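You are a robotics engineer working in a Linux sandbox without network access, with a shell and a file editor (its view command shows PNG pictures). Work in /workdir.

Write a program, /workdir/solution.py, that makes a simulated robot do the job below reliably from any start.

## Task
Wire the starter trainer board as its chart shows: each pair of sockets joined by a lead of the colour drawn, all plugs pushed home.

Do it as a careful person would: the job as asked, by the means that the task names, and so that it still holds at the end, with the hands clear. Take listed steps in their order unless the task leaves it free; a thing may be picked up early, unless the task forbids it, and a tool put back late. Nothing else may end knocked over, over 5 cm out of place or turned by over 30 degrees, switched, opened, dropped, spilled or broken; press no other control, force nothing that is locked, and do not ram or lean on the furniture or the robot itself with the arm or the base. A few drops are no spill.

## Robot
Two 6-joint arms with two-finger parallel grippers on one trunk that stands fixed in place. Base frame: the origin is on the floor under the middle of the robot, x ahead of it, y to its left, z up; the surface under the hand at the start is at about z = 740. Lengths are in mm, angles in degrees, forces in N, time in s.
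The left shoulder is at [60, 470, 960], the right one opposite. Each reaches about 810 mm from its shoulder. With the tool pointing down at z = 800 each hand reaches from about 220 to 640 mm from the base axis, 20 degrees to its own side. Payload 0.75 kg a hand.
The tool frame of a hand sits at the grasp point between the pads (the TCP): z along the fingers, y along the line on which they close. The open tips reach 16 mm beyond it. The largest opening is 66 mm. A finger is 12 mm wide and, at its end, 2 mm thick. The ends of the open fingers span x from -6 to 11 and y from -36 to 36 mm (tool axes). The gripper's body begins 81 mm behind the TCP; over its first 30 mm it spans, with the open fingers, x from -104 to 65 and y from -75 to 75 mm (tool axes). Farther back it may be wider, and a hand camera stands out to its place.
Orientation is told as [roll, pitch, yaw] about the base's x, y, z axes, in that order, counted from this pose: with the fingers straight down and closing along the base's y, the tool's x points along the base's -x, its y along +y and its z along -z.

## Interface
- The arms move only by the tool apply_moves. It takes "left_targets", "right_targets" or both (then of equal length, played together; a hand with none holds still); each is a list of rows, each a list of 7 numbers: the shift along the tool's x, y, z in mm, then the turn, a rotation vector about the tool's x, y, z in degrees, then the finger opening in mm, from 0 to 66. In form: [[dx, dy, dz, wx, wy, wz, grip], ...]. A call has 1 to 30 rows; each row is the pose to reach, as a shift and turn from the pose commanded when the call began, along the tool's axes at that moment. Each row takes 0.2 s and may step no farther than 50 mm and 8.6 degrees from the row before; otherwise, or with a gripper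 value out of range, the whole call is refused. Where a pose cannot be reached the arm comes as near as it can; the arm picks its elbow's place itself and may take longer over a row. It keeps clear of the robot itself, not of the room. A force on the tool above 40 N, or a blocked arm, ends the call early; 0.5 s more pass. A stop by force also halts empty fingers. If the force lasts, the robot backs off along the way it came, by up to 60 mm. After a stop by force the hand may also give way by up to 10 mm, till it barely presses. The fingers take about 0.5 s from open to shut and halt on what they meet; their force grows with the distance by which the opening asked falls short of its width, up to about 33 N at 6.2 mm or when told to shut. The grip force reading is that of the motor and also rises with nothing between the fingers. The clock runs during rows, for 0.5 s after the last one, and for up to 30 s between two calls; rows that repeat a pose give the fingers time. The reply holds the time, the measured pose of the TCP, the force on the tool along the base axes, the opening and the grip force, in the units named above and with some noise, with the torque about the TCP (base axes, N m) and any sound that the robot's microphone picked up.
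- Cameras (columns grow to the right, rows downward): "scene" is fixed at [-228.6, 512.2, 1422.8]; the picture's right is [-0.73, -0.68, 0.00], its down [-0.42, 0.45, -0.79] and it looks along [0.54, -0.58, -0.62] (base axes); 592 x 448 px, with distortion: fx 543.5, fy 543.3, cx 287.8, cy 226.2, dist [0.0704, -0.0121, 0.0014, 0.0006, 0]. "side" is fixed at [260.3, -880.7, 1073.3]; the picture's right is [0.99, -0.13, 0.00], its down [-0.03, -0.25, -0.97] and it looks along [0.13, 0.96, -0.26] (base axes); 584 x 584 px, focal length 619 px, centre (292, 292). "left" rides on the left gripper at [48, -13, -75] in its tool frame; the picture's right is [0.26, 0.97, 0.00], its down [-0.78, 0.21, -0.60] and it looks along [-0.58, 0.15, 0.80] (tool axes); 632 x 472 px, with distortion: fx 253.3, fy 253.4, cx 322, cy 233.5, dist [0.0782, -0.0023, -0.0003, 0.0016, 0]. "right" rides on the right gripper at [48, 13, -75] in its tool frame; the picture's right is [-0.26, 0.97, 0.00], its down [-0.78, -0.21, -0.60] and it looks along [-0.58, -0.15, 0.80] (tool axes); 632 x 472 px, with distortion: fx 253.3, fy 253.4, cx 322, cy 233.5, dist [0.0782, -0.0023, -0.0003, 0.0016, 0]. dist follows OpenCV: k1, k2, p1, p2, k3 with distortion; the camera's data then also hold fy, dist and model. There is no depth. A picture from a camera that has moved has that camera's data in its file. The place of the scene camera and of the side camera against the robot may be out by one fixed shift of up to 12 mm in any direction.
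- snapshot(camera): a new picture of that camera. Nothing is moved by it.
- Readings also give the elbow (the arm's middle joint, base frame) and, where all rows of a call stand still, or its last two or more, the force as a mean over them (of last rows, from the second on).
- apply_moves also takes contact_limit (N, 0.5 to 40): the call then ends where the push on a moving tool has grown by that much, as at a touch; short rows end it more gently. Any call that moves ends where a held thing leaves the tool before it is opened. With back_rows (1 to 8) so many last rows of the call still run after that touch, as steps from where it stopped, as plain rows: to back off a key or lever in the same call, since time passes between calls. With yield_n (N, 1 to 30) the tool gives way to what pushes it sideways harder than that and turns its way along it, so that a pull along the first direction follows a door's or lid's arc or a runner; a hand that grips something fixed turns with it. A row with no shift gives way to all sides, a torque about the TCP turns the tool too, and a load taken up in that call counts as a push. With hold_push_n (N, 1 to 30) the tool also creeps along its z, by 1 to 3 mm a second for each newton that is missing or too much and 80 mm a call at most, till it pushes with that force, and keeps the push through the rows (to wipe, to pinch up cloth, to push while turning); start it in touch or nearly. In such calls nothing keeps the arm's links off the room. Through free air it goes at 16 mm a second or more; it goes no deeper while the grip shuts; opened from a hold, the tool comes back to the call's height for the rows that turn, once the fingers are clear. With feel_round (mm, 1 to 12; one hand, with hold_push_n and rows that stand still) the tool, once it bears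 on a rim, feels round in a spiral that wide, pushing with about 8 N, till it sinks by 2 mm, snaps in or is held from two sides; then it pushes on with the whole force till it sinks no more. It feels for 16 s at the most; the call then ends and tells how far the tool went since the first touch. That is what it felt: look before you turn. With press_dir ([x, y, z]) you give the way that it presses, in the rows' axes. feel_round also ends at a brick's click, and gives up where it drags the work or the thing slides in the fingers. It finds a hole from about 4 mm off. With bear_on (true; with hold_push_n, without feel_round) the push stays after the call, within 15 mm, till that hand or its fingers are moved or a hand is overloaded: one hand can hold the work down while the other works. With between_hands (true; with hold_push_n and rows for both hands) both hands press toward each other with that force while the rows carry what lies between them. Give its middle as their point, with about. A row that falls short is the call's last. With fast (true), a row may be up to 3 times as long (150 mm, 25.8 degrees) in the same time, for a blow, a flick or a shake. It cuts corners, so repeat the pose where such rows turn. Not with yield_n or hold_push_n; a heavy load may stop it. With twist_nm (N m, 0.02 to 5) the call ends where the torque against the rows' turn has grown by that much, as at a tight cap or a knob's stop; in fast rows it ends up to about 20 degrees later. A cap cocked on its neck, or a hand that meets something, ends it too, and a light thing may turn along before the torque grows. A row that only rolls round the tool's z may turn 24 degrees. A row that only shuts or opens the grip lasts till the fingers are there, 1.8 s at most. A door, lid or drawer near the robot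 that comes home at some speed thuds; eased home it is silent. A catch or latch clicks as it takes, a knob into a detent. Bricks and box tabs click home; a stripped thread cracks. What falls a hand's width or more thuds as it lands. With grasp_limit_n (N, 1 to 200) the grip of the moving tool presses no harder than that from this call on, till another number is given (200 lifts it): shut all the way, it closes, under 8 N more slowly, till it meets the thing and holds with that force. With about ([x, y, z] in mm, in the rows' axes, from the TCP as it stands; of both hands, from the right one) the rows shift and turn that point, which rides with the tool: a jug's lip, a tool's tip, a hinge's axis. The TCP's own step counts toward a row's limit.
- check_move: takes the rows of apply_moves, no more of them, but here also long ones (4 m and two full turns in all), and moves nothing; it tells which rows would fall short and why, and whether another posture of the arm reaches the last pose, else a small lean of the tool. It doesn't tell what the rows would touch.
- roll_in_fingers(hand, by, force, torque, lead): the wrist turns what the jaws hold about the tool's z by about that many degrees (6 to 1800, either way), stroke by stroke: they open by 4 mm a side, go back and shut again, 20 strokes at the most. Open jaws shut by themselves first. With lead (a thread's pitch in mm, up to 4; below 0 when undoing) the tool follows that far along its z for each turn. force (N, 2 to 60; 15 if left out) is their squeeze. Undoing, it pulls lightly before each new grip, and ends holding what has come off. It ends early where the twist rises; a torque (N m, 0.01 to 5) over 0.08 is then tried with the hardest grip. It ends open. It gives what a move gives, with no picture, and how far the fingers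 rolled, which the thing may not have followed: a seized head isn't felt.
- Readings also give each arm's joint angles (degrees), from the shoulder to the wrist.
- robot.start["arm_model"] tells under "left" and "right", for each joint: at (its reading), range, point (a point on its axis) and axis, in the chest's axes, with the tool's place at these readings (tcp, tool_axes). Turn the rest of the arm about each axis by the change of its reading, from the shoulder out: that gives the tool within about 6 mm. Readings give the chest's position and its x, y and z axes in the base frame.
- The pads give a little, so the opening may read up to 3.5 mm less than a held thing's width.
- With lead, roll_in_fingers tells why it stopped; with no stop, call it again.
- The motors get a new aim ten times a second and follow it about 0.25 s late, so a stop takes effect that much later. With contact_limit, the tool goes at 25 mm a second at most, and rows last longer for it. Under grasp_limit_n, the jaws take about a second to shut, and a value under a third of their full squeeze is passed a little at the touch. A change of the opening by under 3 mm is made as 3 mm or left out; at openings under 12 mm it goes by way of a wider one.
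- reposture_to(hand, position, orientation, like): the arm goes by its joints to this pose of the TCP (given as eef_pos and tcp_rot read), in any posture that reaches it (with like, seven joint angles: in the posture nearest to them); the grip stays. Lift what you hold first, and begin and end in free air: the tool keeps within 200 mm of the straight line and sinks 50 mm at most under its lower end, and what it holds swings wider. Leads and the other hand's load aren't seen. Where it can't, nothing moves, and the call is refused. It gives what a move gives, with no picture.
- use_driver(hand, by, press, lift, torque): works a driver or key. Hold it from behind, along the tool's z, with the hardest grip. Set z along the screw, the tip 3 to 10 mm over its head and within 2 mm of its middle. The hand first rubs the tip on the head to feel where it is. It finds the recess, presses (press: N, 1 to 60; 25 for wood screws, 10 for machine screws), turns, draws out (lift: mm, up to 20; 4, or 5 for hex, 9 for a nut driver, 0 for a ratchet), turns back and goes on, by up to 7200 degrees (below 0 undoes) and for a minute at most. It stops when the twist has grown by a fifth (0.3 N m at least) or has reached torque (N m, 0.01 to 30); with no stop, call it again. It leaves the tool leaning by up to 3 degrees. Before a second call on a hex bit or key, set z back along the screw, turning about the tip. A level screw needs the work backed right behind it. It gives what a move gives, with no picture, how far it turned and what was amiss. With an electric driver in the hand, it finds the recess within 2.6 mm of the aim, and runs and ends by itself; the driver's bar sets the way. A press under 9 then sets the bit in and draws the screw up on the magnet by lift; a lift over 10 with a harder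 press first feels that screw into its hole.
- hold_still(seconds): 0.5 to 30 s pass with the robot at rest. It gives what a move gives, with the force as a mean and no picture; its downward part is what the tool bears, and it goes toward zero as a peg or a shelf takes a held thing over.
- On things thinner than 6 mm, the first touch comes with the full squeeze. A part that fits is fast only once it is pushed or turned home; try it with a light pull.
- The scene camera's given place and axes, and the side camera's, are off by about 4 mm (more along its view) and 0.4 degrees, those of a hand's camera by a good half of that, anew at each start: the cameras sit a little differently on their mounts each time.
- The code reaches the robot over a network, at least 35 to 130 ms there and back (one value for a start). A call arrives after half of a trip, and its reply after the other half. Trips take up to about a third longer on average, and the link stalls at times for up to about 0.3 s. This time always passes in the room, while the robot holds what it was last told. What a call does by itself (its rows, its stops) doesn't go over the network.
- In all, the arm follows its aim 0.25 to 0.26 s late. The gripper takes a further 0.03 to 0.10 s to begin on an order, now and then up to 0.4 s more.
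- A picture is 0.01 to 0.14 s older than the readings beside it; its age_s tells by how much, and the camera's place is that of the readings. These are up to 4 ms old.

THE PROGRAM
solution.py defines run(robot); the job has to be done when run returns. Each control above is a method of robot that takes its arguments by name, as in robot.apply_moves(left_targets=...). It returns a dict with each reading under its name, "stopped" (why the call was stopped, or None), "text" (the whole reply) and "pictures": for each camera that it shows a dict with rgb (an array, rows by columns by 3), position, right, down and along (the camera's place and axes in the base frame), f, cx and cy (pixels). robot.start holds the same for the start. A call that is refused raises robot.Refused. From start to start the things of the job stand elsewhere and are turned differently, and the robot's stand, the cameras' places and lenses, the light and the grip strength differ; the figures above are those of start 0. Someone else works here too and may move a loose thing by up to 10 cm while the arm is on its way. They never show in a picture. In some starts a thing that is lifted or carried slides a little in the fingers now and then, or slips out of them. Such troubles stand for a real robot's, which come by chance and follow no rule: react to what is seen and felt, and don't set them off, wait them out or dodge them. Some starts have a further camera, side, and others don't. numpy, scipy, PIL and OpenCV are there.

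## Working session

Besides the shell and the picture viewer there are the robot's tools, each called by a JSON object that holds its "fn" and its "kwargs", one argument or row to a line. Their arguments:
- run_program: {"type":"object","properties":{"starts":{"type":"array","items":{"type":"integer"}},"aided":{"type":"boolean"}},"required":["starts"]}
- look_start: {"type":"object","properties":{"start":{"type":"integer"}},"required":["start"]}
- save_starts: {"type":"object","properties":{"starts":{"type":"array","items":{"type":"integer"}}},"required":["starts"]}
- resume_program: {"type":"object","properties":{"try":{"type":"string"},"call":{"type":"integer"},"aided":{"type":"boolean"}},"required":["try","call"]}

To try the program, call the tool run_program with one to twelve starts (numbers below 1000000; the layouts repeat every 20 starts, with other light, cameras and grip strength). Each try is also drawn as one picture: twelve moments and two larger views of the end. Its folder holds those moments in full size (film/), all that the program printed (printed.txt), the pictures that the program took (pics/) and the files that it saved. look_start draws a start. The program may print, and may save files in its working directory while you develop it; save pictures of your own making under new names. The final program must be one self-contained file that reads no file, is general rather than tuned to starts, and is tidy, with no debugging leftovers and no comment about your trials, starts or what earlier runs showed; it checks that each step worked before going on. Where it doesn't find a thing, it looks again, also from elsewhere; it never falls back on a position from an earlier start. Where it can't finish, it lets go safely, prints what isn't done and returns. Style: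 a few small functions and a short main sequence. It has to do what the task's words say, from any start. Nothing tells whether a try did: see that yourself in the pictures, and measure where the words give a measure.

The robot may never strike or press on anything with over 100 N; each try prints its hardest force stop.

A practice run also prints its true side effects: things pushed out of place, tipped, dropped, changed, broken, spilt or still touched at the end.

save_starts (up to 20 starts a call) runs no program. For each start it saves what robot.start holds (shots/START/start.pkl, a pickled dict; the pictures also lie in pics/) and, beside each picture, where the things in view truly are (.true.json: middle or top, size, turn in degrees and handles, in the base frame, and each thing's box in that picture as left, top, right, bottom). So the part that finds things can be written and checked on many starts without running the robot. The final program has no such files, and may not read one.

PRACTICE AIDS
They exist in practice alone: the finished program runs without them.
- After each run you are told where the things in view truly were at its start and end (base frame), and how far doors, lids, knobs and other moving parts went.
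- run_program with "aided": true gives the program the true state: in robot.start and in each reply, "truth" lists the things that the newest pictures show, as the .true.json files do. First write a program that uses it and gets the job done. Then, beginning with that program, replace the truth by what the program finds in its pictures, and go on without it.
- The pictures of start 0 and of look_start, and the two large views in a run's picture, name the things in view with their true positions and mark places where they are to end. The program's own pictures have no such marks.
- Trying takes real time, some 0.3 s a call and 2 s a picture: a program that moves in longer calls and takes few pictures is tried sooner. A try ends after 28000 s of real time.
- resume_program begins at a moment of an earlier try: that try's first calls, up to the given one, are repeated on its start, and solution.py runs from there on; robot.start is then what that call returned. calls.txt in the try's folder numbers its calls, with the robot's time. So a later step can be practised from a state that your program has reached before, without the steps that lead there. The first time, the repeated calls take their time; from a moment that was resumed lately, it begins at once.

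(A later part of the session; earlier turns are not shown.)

{"fn": "run_program", "kwargs": {
  "starts": [7,10,11,12,13,14,15,16,17,18],
  "aided": true
}}

```text
start 7: the program ran to its end; ended at 881 s after 615 calls; force stops 0; side effects: none; picture: runs/015_start7/film.png
truly, at the start (base frame, mm): red patch lead middle [237.0, 323.0, 750.0]; red banana plug middle [219.0, 220.0, 769.0], turned -180.0 degrees; red banana plug middle [255.0, 220.0, 769.0], turned 180.0 degrees; red patch lead middle [309.0, 323.0, 750.0]; red banana plug middle [291.0, 220.0, 769.0], turned -180.0 degrees; red banana plug middle [327.0, 220.0, 769.0], turned 180.0 degrees; blue patch lead middle [381.0, 323.0, 750.0]; blue banana plug middle [363.0, 220.0, 769.0], turned -180.0 degrees; blue banana plug middle [399.0, 220.0, 769.0], turned 180.0 degrees; green patch lead middle [453.0, 323.0, 750.0]; green banana plug middle [435.0, 220.0, 769.0], turned -180.0 degrees; green banana plug middle [471.0, 220.0, 769.0], turned 180.0 degrees; yellow patch lead middle [237.0, -323.0, 750.0]; yellow banana plug middle [219.0, -220.0, 769.0], turned 0.0 degrees; yellow banana plug middle [255.0, -220.0, 769.0], turned 0.0 degrees; yellow patch lead middle [309.0, -323.0, 750.0]
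truly, at the end (base frame, mm): red patch lead middle [281.0, 103.0, 766.0]; red banana plug middle [374.0, 18.0, 785.0], turned -90.0 degrees; red banana plug middle [374.0, 148.0, 785.0], turned -125.0 degrees; red patch lead middle [285.0, 29.0, 775.0]; red banana plug middle [374.0, -38.0, 785.0], turned -74.0 degrees; red banana plug middle [374.0, 120.0, 785.0], turned -36.0 degrees; blue patch lead middle [357.0, 185.0, 782.0]; blue banana plug middle [270.0, 125.0, 785.0], turned 158.0 degrees; blue banana plug middle [374.0, 92.0, 785.0], turned -149.0 degrees; green patch lead middle [372.0, 128.0, 778.0]; green banana plug middle [270.0, 95.0, 785.0], turned 120.0 degrees; green banana plug middle [374.0, -10.0, 785.0], turned 148.0 degrees; yellow patch lead middle [264.0, -123.0, 769.0]; yellow banana plug middle [270.0, -15.0, 785.0], turned -33.0 degrees; yellow banana plug middle [374.0, -66.0, 785.0], turned -46.0 degrees; yellow patch lead middle [299.0, -207.0, 769.0]

start 10: the program ran to its end; ended at 741 s after 488 calls; force stops 2, the hardest at 40 N; side effects: none; picture: runs/015_start10/film.png
truly, at the start (base frame, mm): red patch lead middle [237.0, 323.0, 750.0]; red banana plug middle [219.0, 220.0, 769.0], turned -180.0 degrees; red banana plug middle [255.0, 220.0, 769.0], turned 180.0 degrees; red patch lead middle [309.0, 323.0, 750.0]; red banana plug middle [291.0, 220.0, 769.0], turned -180.0 degrees; red banana plug middle [327.0, 220.0, 769.0], turned 180.0 degrees; blue patch lead middle [381.0, 323.0, 750.0]; blue banana plug middle [363.0, 220.0, 769.0], turned -180.0 degrees; blue banana plug middle [399.0, 220.0, 769.0], turned 180.0 degrees; green patch lead middle [453.0, 323.0, 750.0];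 green banana plug middle [435.0, 220.0, 769.0], turned -180.0 degrees; green banana plug middle [471.0, 220.0, 769.0], turned 180.0 degrees; yellow patch lead middle [237.0, -323.0, 750.0]; yellow banana plug middle [219.0, -220.0, 769.0], turned 0.0 degrees; yellow banana plug middle [255.0, -220.0, 769.0], turned 0.0 degrees; yellow patch lead middle [309.0, -323.0, 750.0]
truly, at the end (base frame, mm): red patch lead middle [282.0, 105.0, 766.0]; red banana plug middle [374.0, 18.0, 785.0], turned -89.0 degrees; red banana plug middle [374.0, 148.0, 785.0], turned -127.0 degrees; red patch lead middle [296.0, 32.0, 788.0]; red banana plug middle [374.0, -38.0, 785.0], turned -75.0 degrees; red banana plug middle [374.0, 120.0, 785.0], turned -29.0 degrees; blue patch lead middle [358.0, 185.0, 781.0]; blue banana plug middle [270.0, 125.0, 785.0], turned 158.0 degrees; blue banana plug middle [374.0, 92.0, 785.0], turned -151.0 degrees; green patch lead middle [372.0, 128.0, 777.0]; green banana plug middle [270.0, 95.0, 785.0], turned 120.0 degrees; green banana plug middle [374.0, -10.0, 785.0], turned 146.0 degrees; yellow patch lead middle [265.0, -124.0, 770.0]; yellow banana plug middle [270.0, -15.0, 785.0], turned -32.0 degrees; yellow banana plug middle [374.0, -66.0, 785.0], turned -48.0 degrees; yellow patch lead middle [296.0, -208.0, 770.0]
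180 ('TROUBLE', Trouble('stopped in row 10 (right hand): the for
233 ('TROUBLE', Trouble('a pose is out of reach'))
249 ('TROUBLE', Trouble('stopped in row 2 (right hand): the forc

start 11: the program ran to its end; ended at 744 s after 494 calls; force stops 0; side effects: none; picture: runs/015_start11/film.png
truly, at the start (base frame, mm): red patch lead middle [237.0, 323.0, 750.0]; red banana plug middle [219.0, 220.0, 769.0], turned 180.0 degrees; red banana plug middle [255.0, 220.0, 769.0], turned 180.0 degrees; red patch lead middle [309.0, 323.0, 750.0]; red banana plug middle [291.0, 220.0, 769.0], turned 180.0 degrees; red banana plug middle [327.0, 220.0, 769.0], turned 180.0 degrees; blue patch lead middle [381.0, 323.0, 750.0]; blue banana plug middle [363.0, 220.0, 769.0], turned 180.0 degrees; blue banana plug middle [399.0, 220.0, 769.0], turned 180.0 degrees; green patch lead middle [453.0, 323.0, 750.0]; green banana plug middle [435.0, 220.0, 769.0], turned 180.0 degrees; green banana plug middle [471.0, 220.0, 769.0], turned 180.0 degrees; yellow patch lead middle [237.0, -323.0, 750.0]; yellow banana plug middle [219.0, -220.0, 769.0], turned 0.0 degrees; yellow banana plug middle [255.0, -220.0, 769.0], turned 0.0 degrees; yellow patch lead middle [309.0, -323.0, 750.0]
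truly, at the end (base frame, mm): red patch lead middle [281.0, 101.0, 767.0]; red banana plug middle [374.0, 18.0, 788.0], turned -88.0 degrees; red banana plug middle [374.0, 148.0, 785.0], turned -124.0 degrees; red patch lead middle [286.0, 29.0, 775.0]; red banana plug middle [374.0, -38.0, 785.0], turned -76.0 degrees; red banana plug middle [374.0, 120.0, 785.0], turned -32.0 degrees; blue patch lead middle [358.0, 187.0, 784.0]; blue banana plug middle [270.0, 125.0, 785.0], turned 158.0 degrees; blue banana plug middle [374.0, 92.0, 785.0], turned -151.0 degrees; green patch lead middle [370.0, 130.0, 781.0]; green banana plug middle [270.0, 95.0, 785.0], turned 122.0 degrees; green banana plug middle [374.0, -10.0, 785.0], turned 151.0 degrees; yellow patch lead middle [266.0, -123.0, 766.0]; yellow banana plug middle [270.0, -15.0, 785.0], turned -30.0 degrees; yellow banana plug middle [374.0, -66.0, 785.0], turned -47.0 degrees; yellow patch lead middle [297.0, -205.0, 769.0]
297 ('NO SNAP',)

start 12: the program ran to its end; ended at 770 s after 509 calls; force stops 0; side effects: none; picture: runs/015_start12/film.png
truly, at the start (base frame, mm): red patch lead middle [237.0, 323.0, 750.0]; red banana plug middle [219.0, 220.0, 769.0], turned 180.0 degrees; red banana plug middle [255.0, 220.0, 769.0], turned 180.0 degrees; red patch lead middle [309.0, 323.0, 750.0]; red banana plug middle [291.0, 220.0, 769.0], turned 180.0 degrees; red banana plug middle [327.0, 220.0, 769.0], turned 180.0 degrees; blue patch lead middle [381.0, 323.0, 750.0]; blue banana plug middle [363.0, 220.0, 769.0], turned 180.0 degrees; blue banana plug middle [399.0, 220.0, 769.0], turned 180.0 degrees; green patch lead middle [453.0, 323.0, 750.0]; green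 banana plug middle [435.0, 220.0, 769.0], turned 180.0 degrees; green banana plug middle [471.0, 220.0, 769.0], turned 180.0 degrees; yellow patch lead middle [237.0, -323.0, 750.0]; yellow banana plug middle [219.0, -220.0, 769.0], turned 0.0 degrees; yellow banana plug middle [255.0, -220.0, 769.0], turned 0.0 degrees; yellow patch lead middle [309.0, -323.0, 750.0]
truly, at the end (base frame, mm): red patch lead middle [280.0, 102.0, 766.0]; red banana plug middle [374.0, 18.0, 785.0], turned -89.0 degrees; red banana plug middle [374.0, 148.0, 785.0], turned -123.0 degrees; red patch lead middle [289.0, 29.0, 775.0]; red banana plug middle [374.0, -38.0, 785.0], turned -78.0 degrees; red banana plug middle [374.0, 120.0, 785.0], turned -24.0 degrees; blue patch lead middle [356.0, 188.0, 781.0]; blue banana plug middle [270.0, 125.0, 785.0], turned 160.0 degrees; blue banana plug middle [374.0, 92.0, 785.0], turned -149.0 degrees; green patch lead middle [368.0, 131.0, 778.0]; green banana plug middle [270.0, 95.0, 785.0], turned 125.0 degrees; green banana plug middle [374.0, -10.0, 785.0], turned 156.0 degrees; yellow patch lead middle [263.0, -123.0, 771.0]; yellow banana plug middle [270.0, -15.0, 785.0], turned -35.0 degrees; yellow banana plug middle [374.0, -66.0, 785.0], turned -48.0 degrees; yellow patch lead middle [300.0, -207.0, 769.0]

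start 13: the program ran to its end; ended at 764 s after 511 calls; force stops 0; side effects: none; picture: runs/015_start13/film.png
truly, at the start (base frame, mm): red patch lead middle [237.0, 323.0, 750.0]; red banana plug middle [219.0, 220.0, 769.0], turned -180.0 degrees; red banana plug middle [255.0, 220.0, 769.0], turned 180.0 degrees; red patch lead middle [309.0, 323.0, 750.0]; red banana plug middle [291.0, 220.0, 769.0], turned -180.0 degrees; red banana plug middle [327.0, 220.0, 769.0], turned 180.0 degrees; blue patch lead middle [381.0, 323.0, 750.0]; blue banana plug middle [363.0, 220.0, 769.0], turned -180.0 degrees; blue banana plug middle [399.0, 220.0, 769.0], turned 180.0 degrees; green patch lead middle [453.0, 323.0, 750.0]; green banana plug middle [435.0, 220.0, 769.0], turned -180.0 degrees; green banana plug middle [471.0, 220.0, 769.0], turned 180.0 degrees; yellow patch lead middle [237.0, -323.0, 750.0]; yellow banana plug middle [219.0, -220.0, 769.0], turned 0.0 degrees; yellow banana plug middle [255.0, -220.0, 769.0], turned 0.0 degrees; yellow patch lead middle [309.0, -323.0, 750.0]
truly, at the end (base frame, mm): red patch lead middle [289.0, 115.0, 766.0]; red banana plug middle [374.0, 18.0, 785.0], turned -98.0 degrees; red banana plug middle [374.0, 148.0, 785.0], turned -150.0 degrees; red patch lead middle [287.0, 30.0, 775.0]; red banana plug middle [374.0, -38.0, 785.0], turned -81.0 degrees; red banana plug middle [374.0, 120.0, 785.0], turned -29.0 degrees; blue patch lead middle [359.0, 177.0, 787.0]; blue banana plug middle [270.0, 125.0, 785.0], turned 158.0 degrees; blue banana plug middle [374.0, 92.0, 785.0], turned -150.0 degrees; green patch lead middle [370.0, 130.0, 785.0]; green banana plug middle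 [270.0, 95.0, 785.0], turned 124.0 degrees; green banana plug middle [374.0, -10.0, 785.0], turned 156.0 degrees; yellow patch lead middle [266.0, -124.0, 766.0]; yellow banana plug middle [270.0, -15.0, 785.0], turned -31.0 degrees; yellow banana plug middle [374.0, -66.0, 785.0], turned -46.0 degrees; yellow patch lead middle [298.0, -206.0, 769.0]

start 14: the program ran to its end; ended at 732 s after 505 calls; force stops 1, the hardest at 40 N; side effects: none; picture: runs/015_start14/film.png
truly, at the start (base frame, mm): red patch lead middle [237.0, 323.0, 750.0]; red banana plug middle [219.0, 220.0, 769.0], turned -180.0 degrees; red banana plug middle [255.0, 220.0, 769.0], turned 180.0 degrees; red patch lead middle [309.0, 323.0, 750.0]; red banana plug middle [291.0, 220.0, 769.0], turned -180.0 degrees; red banana plug middle [327.0, 220.0, 769.0], turned 180.0 degrees; blue patch lead middle [381.0, 323.0, 750.0]; blue banana plug middle [363.0, 220.0, 769.0], turned -180.0 degrees; blue banana plug middle [399.0, 220.0, 769.0], turned 180.0 degrees; green patch lead middle [453.0, 323.0, 750.0]; green banana plug middle [435.0, 220.0, 769.0], turned -180.0 degrees; green banana plug middle [471.0, 220.0, 769.0], turned 180.0 degrees; yellow patch lead middle [237.0, -323.0, 750.0]; yellow banana plug middle [219.0, -220.0, 769.0], turned 0.0 degrees; yellow banana plug middle [255.0, -220.0, 769.0], turned 0.0 degrees; yellow patch lead middle [309.0, -323.0, 750.0]
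truly, at the end (base frame, mm): red patch lead middle [284.0, 112.0, 766.0]; red banana plug middle [374.0, 18.0, 785.0], turned -103.0 degrees; red banana plug middle [374.0, 148.0, 785.0], turned -134.0 degrees; red patch lead middle [286.0, 32.0, 775.0]; red banana plug middle [374.0, -38.0, 785.0], turned -88.0 degrees; red banana plug middle [374.0, 120.0, 785.0], turned -28.0 degrees; blue patch lead middle [359.0, 183.0, 784.0]; blue banana plug middle [270.0, 125.0, 785.0], turned 158.0 degrees; blue banana plug middle [374.0, 92.0, 785.0], turned -151.0 degrees; green patch lead middle [369.0, 130.0, 781.0]; green banana plug middle [270.0, 95.0, 785.0], turned 122.0 degrees; green banana plug middle [374.0, -10.0, 785.0], turned 149.0 degrees; yellow patch lead middle [263.0, -123.0, 771.0]; yellow banana plug middle [270.0, -15.0, 785.0], turned -36.0 degrees; yellow banana plug middle [374.0, -66.0, 785.0], turned -46.0 degrees; yellow patch lead middle [300.0, -206.0, 769.0]
211 ('TROUBLE', Trouble('stopped in row 5 (right hand): the forc
256 ('TROUBLE', Trouble('stopped in row 7 (right hand): the held

start 15: the program ran to its end; ended at 772 s after 556 calls; force stops 0; side effects: none; picture: runs/015_start15/film.png
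truly, at the start (base frame, mm): red patch lead middle [237.0, 323.0, 750.0]; red banana plug middle [219.0, 220.0, 769.0], turned 180.0 degrees; red banana plug middle [255.0, 220.0, 769.0], turned 180.0 degrees; red patch lead middle [309.0, 323.0, 750.0]; red banana plug middle [291.0, 220.0, 769.0], turned 180.0 degrees; red banana plug middle [327.0, 220.0, 769.0], turned 180.0 degrees; blue patch lead middle [381.0, 323.0, 750.0]; blue banana plug middle [363.0, 220.0, 769.0], turned 180.0 degrees; blue banana plug middle [399.0, 220.0, 769.0], turned 180.0 degrees; green patch lead middle [453.0, 323.0, 750.0]; green banana plug middle [435.0, 220.0, 769.0], turned 180.0 degrees; green banana plug middle [471.0, 220.0, 769.0], turned 180.0 degrees; yellow patch lead middle [237.0, -323.0, 750.0]; yellow banana plug middle [219.0, -220.0, 769.0], turned 0.0 degrees; yellow banana plug middle [255.0, -220.0, 769.0], turned 0.0 degrees; yellow patch lead middle [309.0, -323.0, 750.0]
truly, at the end (base frame, mm): red patch lead middle [285.0, 109.0, 766.0]; red banana plug middle [374.0, 18.0, 785.0], turned -90.0 degrees; red banana plug middle [374.0, 148.0, 785.0], turned -135.0 degrees; red patch lead middle [287.0, 28.0, 776.0]; red banana plug middle [374.0, -38.0, 785.0], turned -73.0 degrees; red banana plug middle [374.0, 120.0, 785.0], turned -31.0 degrees; blue patch lead middle [359.0, 179.0, 783.0]; blue banana plug middle [270.0, 125.0, 785.0], turned 160.0 degrees; blue banana plug middle [374.0, 92.0, 785.0], turned -151.0 degrees; green patch lead middle [369.0, 130.0, 781.0]; green banana plug middle [270.0, 95.0, 785.0], turned 123.0 degrees; green banana plug middle [374.0, -10.0, 785.0], turned 150.0 degrees; yellow patch lead middle [265.0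, -124.0, 769.0]; yellow banana plug middle [270.0, -15.0, 785.0], turned -32.0 degrees; yellow banana plug middle [374.0, -66.0, 785.0], turned -45.0 degrees; yellow patch lead middle [297.0, -206.0, 769.0]

start 16: the program ran to its end; ended at 745 s after 503 calls; force stops 0; side effects: none; picture: runs/015_start16/film.png
truly, at the start (base frame, mm): red patch lead middle [237.0, 323.0, 750.0]; red banana plug middle [219.0, 220.0, 769.0], turned 180.0 degrees; red banana plug middle [255.0, 220.0, 769.0], turned 180.0 degrees; red patch lead middle [309.0, 323.0, 750.0]; red banana plug middle [291.0, 220.0, 769.0], turned 180.0 degrees; red banana plug middle [327.0, 220.0, 769.0], turned 180.0 degrees; blue patch lead middle [381.0, 323.0, 750.0]; blue banana plug middle [363.0, 220.0, 769.0], turned 180.0 degrees; blue banana plug middle [399.0, 220.0, 769.0], turned 180.0 degrees; green patch lead middle [453.0, 323.0, 750.0]; green banana plug middle [435.0, 220.0, 769.0], turned 180.0 degrees; green banana plug middle [471.0, 220.0, 769.0], turned 180.0 degrees; yellow patch lead middle [237.0, -323.0, 750.0]; yellow banana plug middle [219.0, -220.0, 769.0], turned 0.0 degrees; yellow banana plug middle [255.0, -220.0, 769.0], turned 0.0 degrees; yellow patch lead middle [309.0, -323.0, 750.0]
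truly, at the end (base frame, mm): red patch lead middle [280.0, 98.0, 771.0]; red banana plug middle [374.0, 18.0, 785.0], turned -80.0 degrees; red banana plug middle [374.0, 148.0, 785.0], turned -125.0 degrees; red patch lead middle [288.0, 29.0, 779.0]; red banana plug middle [374.0, -38.0, 785.0], turned -74.0 degrees; red banana plug middle [374.0, 120.0, 785.0], turned -30.0 degrees; blue patch lead middle [358.0, 185.0, 783.0]; blue banana plug middle [270.0, 125.0, 788.0], turned 157.0 degrees; blue banana plug middle [374.0, 92.0, 785.0], turned -149.0 degrees; green patch lead middle [369.0, 130.0, 779.0]; green banana plug middle [270.0, 95.0, 785.0], turned 122.0 degrees; green banana plug middle [374.0, -10.0, 785.0], turned 150.0 degrees; yellow patch lead middle [263.0, -122.0, 771.0]; yellow banana plug middle [270.0, -15.0, 785.0], turned -35.0 degrees; yellow banana plug middle [374.0, -66.0, 785.0], turned -48.0 degrees; yellow patch lead middle [300.0, -207.0, 769.0]
416 ('NO SNAP',)

start 17: the program ran to its end; ended at 737 s after 486 calls; force stops 0; side effects: none; picture: runs/015_start17/film.png
truly, at the start (base frame, mm): red patch lead middle [237.0, 323.0, 750.0]; red banana plug middle [219.0, 220.0, 769.0], turned 180.0 degrees; red banana plug middle [255.0, 220.0, 769.0], turned 180.0 degrees; red patch lead middle [309.0, 323.0, 750.0]; red banana plug middle [291.0, 220.0, 769.0], turned 180.0 degrees; red banana plug middle [327.0, 220.0, 769.0], turned 180.0 degrees; blue patch lead middle [381.0, 323.0, 750.0]; blue banana plug middle [363.0, 220.0, 769.0], turned 180.0 degrees; blue banana plug middle [399.0, 220.0, 769.0], turned 180.0 degrees; green patch lead middle [453.0, 323.0, 750.0]; green banana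 plug middle [435.0, 220.0, 769.0], turned 180.0 degrees; green banana plug middle [471.0, 220.0, 769.0], turned 180.0 degrees; yellow patch lead middle [237.0, -323.0, 750.0]; yellow banana plug middle [219.0, -220.0, 769.0], turned 0.0 degrees; yellow banana plug middle [255.0, -220.0, 769.0], turned 0.0 degrees; yellow patch lead middle [309.0, -323.0, 750.0]
truly, at the end (base frame, mm): red patch lead middle [281.0, 102.0, 766.0]; red banana plug middle [374.0, 18.0, 785.0], turned -87.0 degrees; red banana plug middle [374.0, 148.0, 785.0], turned -125.0 degrees; red patch lead middle [288.0, 28.0, 775.0]; red banana plug middle [374.0, -38.0, 785.0], turned -73.0 degrees; red banana plug middle [374.0, 120.0, 785.0], turned -29.0 degrees; blue patch lead middle [358.0, 185.0, 780.0]; blue banana plug middle [270.0, 125.0, 785.0], turned 159.0 degrees; blue banana plug middle [374.0, 92.0, 785.0], turned -150.0 degrees; green patch lead middle [372.0, 128.0, 777.0]; green banana plug middle [270.0, 95.0, 785.0], turned 122.0 degrees; green banana plug middle [374.0, -10.0, 785.0], turned 148.0 degrees; yellow patch lead middle [266.0, -125.0, 770.0]; yellow banana plug middle [270.0, -15.0, 785.0], turned -30.0 degrees; yellow banana plug middle [374.0, -66.0, 785.0], turned -48.0 degrees; yellow patch lead middle [299.0, -207.0, 770.0]
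274 ('TROUBLE', Trouble('stopped in row 7 (right hand): the held

start 18: the program ran to its end; ended at 728 s after 511 calls; force stops 0; side effects: none; picture: runs/015_start18/film.png
truly, at the start (base frame, mm): red patch lead middle [237.0, 323.0, 750.0]; red banana plug middle [219.0, 220.0, 769.0], turned -180.0 degrees; red banana plug middle [255.0, 220.0, 769.0], turned 180.0 degrees; red patch lead middle [309.0, 323.0, 750.0]; red banana plug middle [291.0, 220.0, 769.0], turned -180.0 degrees; red banana plug middle [327.0, 220.0, 769.0], turned 180.0 degrees; blue patch lead middle [381.0, 323.0, 750.0]; blue banana plug middle [363.0, 220.0, 769.0], turned -180.0 degrees; blue banana plug middle [399.0, 220.0, 769.0], turned 180.0 degrees; green patch lead middle [453.0, 323.0, 750.0]; green banana plug middle [435.0, 220.0, 769.0], turned -180.0 degrees; green banana plug middle [471.0, 220.0, 769.0], turned 180.0 degrees; yellow patch lead middle [237.0, -323.0, 750.0]; yellow banana plug middle [219.0, -220.0, 769.0], turned 0.0 degrees; yellow banana plug middle [255.0, -220.0, 769.0], turned 0.0 degrees; yellow patch lead middle [309.0, -323.0, 750.0]
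truly, at the end (base frame, mm): red patch lead middle [282.0, 106.0, 766.0]; red banana plug middle [374.0, 18.0, 785.0], turned -92.0 degrees; red banana plug middle [374.0, 148.0, 785.0], turned -129.0 degrees; red patch lead middle [288.0, 14.0, 776.0]; red banana plug middle [374.0, -38.0, 785.0], turned -73.0 degrees; red banana plug middle [374.0, 120.0, 785.0], turned -24.0 degrees; blue patch lead middle [359.0, 183.0, 786.0]; blue banana plug middle [270.0, 125.0, 785.0], turned 156.0 degrees; blue banana plug middle [374.0, 92.0, 785.0], turned -148.0 degrees; green patch lead middle [370.0, 130.0, 782.0]; green banana plug middle [270.0, 95.0, 785.0], turned 125.0 degrees; green banana plug middle [374.0, -10.0, 785.0], turned 150.0 degrees; yellow patch lead middle [345.0, -190.0, 778.0]; yellow banana plug middle [218.0, -219.0, 770.0], turned 94.0 degrees; yellow banana plug middle [374.0, -66.0, 785.0], turned -37.0 degrees; yellow patch lead middle [295.0, -206.0, 769.0]
49 ('TROUBLE', Trouble('a pose is out of reach'))
```

```bash
cd /workdir; ls runs | tail -12; for s in 10 14 17 18; do echo "### $s"; grep -B7 -A2 "TROUBLE" runs/015_start$s/trace.txt | sed 's/array//g; s/  */ /g' | cut -c1-260; done
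```

```text
014_start18
014_start7
015_start10
015_start11
015_start12
015_start13
015_start14
015_start15
015_start16
015_start17
015_start18
015_start7
### 10
[173 257s] hop 0 ring [[0.6 0.38 0. ]] (7, ([-0.88, -1.57, -4.97])) touch [-0.34 -0.84 -2.5 ] pushed [-0.18 -1.86 -6.36]
[174 259s] push t12 [-0.39 -1.39 -8.38] [-4.9, -7.8, 15.8] 33.0 False
[175 261s] push t16 [ 0.12 -1.9 -10.4 ] [13.2, 24.8, 9.1] 33.5 False
[176 264s] push t18 [ -0. -1.62 -12.39] [12.5, 25.1, 9.8] 32.8 False
[177 266s] push t20 [ 0.3 -1.63 -14.13] [10.7, 19.5, 10.0] 33.0 False
[178 269s] push t23 [ 0.34 -1.73 -15.63] [6.1, 12.0, 10.9] 33.3 False
[179 272s] !! apply_moves ['heard: snap', 'stopped in row 10 (right hand): the force on the tool passed its limit at 40 N (the readings are from after the stop); the commanded pose is now the measured one']
[180 272s] TROUBLE stopped in row 10 (right hand): the force on the tool passed its limit at 40 N (the readings are from after the stop); the commanded pose is now the measured one
[183 276s] ==== A2 right blue
[185 279s] locate [ 438.99 -214.53 791.92] [-0.08 -0.07 0.99] foot [-0.56 -0.49 0.09] boot 63 score 0.84 seen 0.58
--
[219 338s] settled 45 (1, ([ 0.02, -0.02, -3.96]))
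[220 339s] closed 10.5 [ 0.32 0.09 -3.85]
[223 346s] held 10.5 [-0.96 -0.61 -4.21] tip [11.11 -0.37 40.17] [-0.32 -0.37 -0.41] score 0.55
[229 353s] hop 0 ring [[ 0.14 -0.28 0. ]] (3, ([-0.11, -0.24, -2.82])) touch [ 0.31 -0.79 -2.98] pushed [-0.38 -2.38 -7.4 ]
[230 354s] push t12 [ 0.47 -1.19 -8.44] [3.4, 6.4, 22.5] 33.0 False
[231 357s] push t16 [ 0.26 -0.55 -10.06] [-1.7, -6.5, 18.6] 33.2 False
[232 359s] !! apply_moves ["right hand out of reach, approached as far as the arm can: row 7 (row 7: the arm would meet the robot's body; short by 4.0 mm and 2.0 degrees)"]
[233 360s] TROUBLE a pose is out of reach
[236 363s] ==== 3 right yellow
[238 366s] locate [ 370.18 -213.38 792.05] [ 0.01 -0.03 1. ] foot [ 1.81 -0.47 0.07] boot 27 score 0.60 seen 0.53
[241 370s] locate [ 369.68 -209.92 792.21] [0. 0.03 1. ] foot [1.56 1.04 0.23] boot 30 score 0.55 seen 0.56
[242 371s] settled 90 (0, ([ 0.76, -0.51, -1.8 ]))
[243 372s] closed 10.5 [ 0.89 -0.17 -2.07]
[246 380s] held 10.5 [-1.52 -0.44 -2.32] tip [ 7.51 -0.82 42.79] [-3.21 -0.82 0.19] score 0.53
[248 383s] !! apply_moves ['stopped in row 2 (right hand): the force on the tool passed its limit at 40 N (the readings are from after the stop); the commanded pose is now the measured one']
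[249 384s] TROUBLE stopped in row 2 (right hand): the force on the tool passed its limit at 40 N (the readings are from after the stop); the commanded pose is now the measured one
[256 393s] ==== 97 left red
[258 396s] locate [218.88 225.73 792.06] [-0.02 0.01 1. ] foot [ 1.63 -0.43 0.07] boot 93 score 0.68 seen 0.61
### 14
[198 280s] push t16 [ 0.03 -0.83 -16.71] [-3.7, -4.0, 16.2] 28.5 True
[199 282s] push t18 [ -0.11 -0.73 -18.16] [-7.6, -10.7, 18.9] 28.0 True
[199 282s] SNAP
[204 287s] ==== A2 right blue
[206 291s] locate [ 436.45 -223.3 792.02] [-0.03 -0. 1. ] foot [ 3.3 -3.17 0.03] boot -15 score 0.82 seen 0.49
[209 293s] locate [ 436.24 -224.25 791.19] [ 0.06 -0.14 0.99] foot [ 0.35 -0.16 -0.47] boot -18 score 0.60 seen 0.58
[210 295s] !! apply_moves ['stopped in row 5 (right hand): the force on the tool passed its limit at 40 N (the readings are from after the stop); the commanded pose is now the measured one']
[211 296s] TROUBLE stopped in row 5 (right hand): the force on the tool passed its limit at 40 N (the readings are from after the stop); the commanded pose is now the measured one
[216 303s] ==== 2 right yellow
[218 307s] locate [ 397.33 -220.29 792.05] [-0.01 0.02 1. ] foot [-0.27 -0.94 0.06] boot -90 score 0.59 seen 0.58
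--
[244 343s] ==== 3 right yellow
[246 346s] locate [ 361.78 -222.36 792.05] [ 0. -0.03 1. ] foot [-0.24 -1.53 0.06] boot 30 score 0.61 seen 0.54
[249 350s] locate [ 361.18 -222.55 791.96] [ 0. -0.05 1. ] foot [-0.9 -1.01 -0. ] boot 30 score 0.53 seen 0.58
[250 352s] settled 90 (0, ([-0.31, 0.11, -2.56]))
[251 353s] closed 10.7 [ 0.23 0.22 -3.07]
[254 360s] held 10.4 [ 0.32 0.41 -2.09] tip [ 0.71 0.02 43.9 ] [-10.47 0.02 2.46] score 0.45
[255 363s] !! apply_moves ['stopped in row 7 (right hand): the held thing left the tool; the commanded pose is now the measured one']
[256 364s] TROUBLE stopped in row 7 (right hand): the held thing left the tool; the commanded pose is now the measured one
[263 374s] ==== 97 left red
[265 376s] locate [215.33 218.29 792.14] [-0.02 -0. 1. ] foot [1.83 0.35 0.14] boot 93 score 0.71 seen 0.61
### 17
[260 387s] ==== 3 right yellow
[262 390s] locate [ 365.15 -225.53 792.02] [ 0. -0.05 1. ] foot [ 1.01 -0.06 0.06] boot 30 score 0.63 seen 0.55
[265 394s] locate [ 365.49 -224.75 792.03] [ 0.01 -0.05 1. ] foot [1.29 0.8 0.07] boot 30 score 0.57 seen 0.57
[268 398s] settled 90 (2, ([-0.76, 0.05, -2.5 ]))
[269 399s] closed 10.4 [-0.47 -0.45 -2.6 ]
[272 406s] held 10.6 [-0.09 0.3 -1.76] tip [-0.1 -0.23 44.24] [-11.28 -0.23 2.28] score 0.47
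[273 409s] !! apply_moves ['stopped in row 7 (right hand): the held thing left the tool; the commanded pose is now the measured one']
[274 410s] TROUBLE stopped in row 7 (right hand): the held thing left the tool; the commanded pose is now the measured one
[281 420s] ==== 97 left red
[283 423s] locate [223.28 216.95 792.09] [-0.04 -0.01 1. ] foot [ 2.38 -0.61 0.11] boot 93 score 0.66 seen 0.62
### 18
[40 64s] yellow [] []
[40 64s] green [[442.0, 216.0], [478.0, 216.0]] [0.59 0.54]
[40 64s] blue [[368.0, 216.0], [404.0, 216.0]] [0.66 0.67]
[42 73s] ==== 1 right yellow
[44 76s] locate [ 220.2 -222.58 792.06] [-0.02 0.02 1. ] foot [ 0.89 -1.07 0.07] boot -93 score 0.59 seen 0.58
[47 78s] locate [ 220.3 -222.45 791.96] [ 0.01 -0. 1. ] foot [-0.01 -0.33 -0.04] boot -90 score 0.47 seen 0.57
[48 80s] !! apply_moves ["right hand out of reach, approached as far as the arm can: row 3 (row 3: the arm would meet the robot's body; short by 6.0 mm and 0.0 degrees)"]
[49 80s] TROUBLE a pose is out of reach
[52 84s] ==== 96 right yellow
[54 86s] locate [ 256.41 -222.98 792.06] [-0.02 0.01 1. ] foot [1.04 0.82 0.07] boot -93 score 0.60 seen 0.59
```

```bash
cd /workdir; for s in 7 10 11 12 13 14 15 16 17 18; do printf "$s: "; grep "====\|hop\|\] push\|SNAP\|TROUBLE" runs/015_start$s/trace.txt | sed 's/array//g; s/  */ /g; s/^\[[0-9]* [0-9]*s\] //' | awk '/====/{printf " |%s ", $2; done=0} /^hop/{printf "H"} /^push/{ if ($NF=="True" && !done) {printf " %s", $2; done=1}; g=$(NF-1)} /NO SNAP/{printf " NO"} /TROUBLE/{printf " TROUBLE"} END{print " grip",g}'; done; grep -B9 "NO SNAP" runs/015_start1[16]/trace.txt | sed 's/array//g; s/  */ /g; s/^[^ ]* //' | cut -c1-200
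```

```text
7:  |1 H t20 |96 H t20 |4 HHHHH t16 |A1 H t18 |0B H t16 |A2 HHH t26 |2 HH t16 |3 HHHHH t18 |97 H t20 |+A H t18 |95 H t18 |+B H t18 |X2 H t16 |0A H t18 |X1 H t18 |98 H t18 grip 32.7
10:  |1 H t18 |96 H t23 |4 H t20 |A1 H t18 |0B H TROUBLE |A2 H t16 |2 H TROUBLE |3  TROUBLE |97 H t18 |+A H t18 |95 H t18 |+B H t20 |X2 H t20 |0A H t16 |X1 H t20 |98 HH t26 grip 33.5
11:  |1 H t16 |96 H t16 |4 HH t18 |A1 H t18 |0B H t20 |A2 H t20 |2 H t23 |3 H t20 |97 H NO |+A H t16 |95 H t20 |+B H t23 |X2 H t18 |0A H t16 |X1 H t16 |98 H t18 grip 32.8
12:  |1 H t18 |96 H t16 |4 H t16 |A1 H t18 |0B HH t20 |A2 H t18 |2 H t23 |3 H t23 |97 H t16 |+A H t16 |95 HH t20 |+B H t18 |X2 H t18 |0A H t16 |X1 H t18 |98 H t23 grip 27.9
13:  |1 H t18 |96 H t16 |4 H t16 |A1 H t18 |0B H t20 |A2 H t20 |2 H t18 |3 H t23 |97 H t20 |+A H t16 |95 HH t23 |+B H t23 |X2 H t20 |0A H t16 |X1 H t16 |98 H t18 grip 31.1
14:  |1 H t18 |96 HH t18 |4 H t16 |A1 H t18 |0B H t16 |A2  TROUBLE |2 H t18 |3  TROUBLE |97 H t20 |+A H t16 |95 H t23 |+B H t23 |X2 H t18 |0A H t16 |X1 H t18 |98 HH t16 grip 28.4
15:  |1 H t18 |96 H t23 |4 HHHHH t20 |A1 H t18 |0B H t16 |A2 H t20 |2 HHHHH t18 |3 HH t16 |97 H t16 |+A H t16 |95 H t18 |+B H t18 |X2 H t20 |0A H t18 |X1 H t16 |98 H t16 grip 33.5
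16:  |1 H t23 |96 H t18 |4 H t16 |A1 H t20 |0B H t18 |A2 H t18 |2 HHH t18 |3 H t20 |97 H t20 |+A H t18 |95 H t18 |+B H t26 |X2 H NO |0A H t16 |X1 H t18 |98 H t20 grip 27.1
17:  |1 H t16 |96 H t20 |4 H t16 |A1 H t18 |0B HH t16 |A2 HH t16 |2 HH t18 |3  TROUBLE |97 H t16 |+A H t16 |95 H t18 |+B H t18 |X2 H t16 |0A H t16 |X1 H t16 |98 H t20 grip 33.3
18:  |1  TROUBLE |96 H t18 |4 HH t16 |A1 H t20 |0B H t16 |A2 HH t18 |2 H t16 |3 H t18 |97 H t18 |+A H t16 |95 H t16 |+B H t18 |X2 H t20 |0A H t16 |X1 H t16 |98 HHH t16 grip 24.4
416s] closed 10.5 [0.72 0.31 0.58]
424s] held 10.5 [-0.93 -0.15 0.54] tip [11.79 -0.26 44.75] [ 0.57 -0.26 -0.47] score 0.40
435s] hop 0 ring [[-0.62 -0.14 0. ]] (7, ([ 0.41, 0.59, -4.53])) touch [-0.02 0.67 -2.22] pushed [-1.25 1.44 -6.09]
436s] push t12 [-1.16 1.11 -8.8 ] [-5.6, 7.0, 15.2] 33.2 False
439s] push t16 [ -0.44 0.84 -11.18] [-2.5, 4.7, 15.9] 32.7 False
442s] push t18 [ -0.44 0.88 -12.48] [-2.1, 5.7, 17.1] 32.9 False
444s] push t20 [ -0.83 0.93 -13.78] [-1.1, 3.9, 18.4] 32.7 False
447s] push t23 [ -1.24 1.33 -14.96] [-1.9, 5.0, 20.3] 33.1 False
450s] push t26 [ -1.31 1.34 -16.51] [-0.7, 2.4, 21.4] 32.7 False
450s] NO SNAP
--
592s] closed 10.5 [ 0.06 0.19 -0.31]
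597s] held 10.5 [-0.73 0.17 -0.61] tip [11.74 -1.17 43.65] [-0.06 -1.17 -0.49] score 0.47
602s] hop 0 ring [[-0.1 -0.3 0. ]] (1, ([-0.13, -0. , -0.5 ])) touch [ 0.34 -0. -1.39] pushed [-0.83 0.84 -4.85]
603s] push t12 [-1.53 1.59 -9.44] [-2.8, 1.9, 10.6] 26.9 False
606s] push t16 [ -1.27 1.66 -11.18] [8.9, -14.0, 5.5] 26.6 False
609s] push t18 [ -1.11 1.92 -11.96] [7.0, -11.9, 9.8] 26.9 False
611s] push t20 [ -1.15 2.02 -12.86] [6.1, -12.3, 12.9] 27.5 False
614s] push t23 [ -1.15 2.37 -14.4 ] [6.7, -13.3, 13.6] 26.8 False
616s] push t26 [ -1.45 2.37 -16.4 ] [7.2, -13.3, 16.8] 26.9 False
616s] NO SNAP
```

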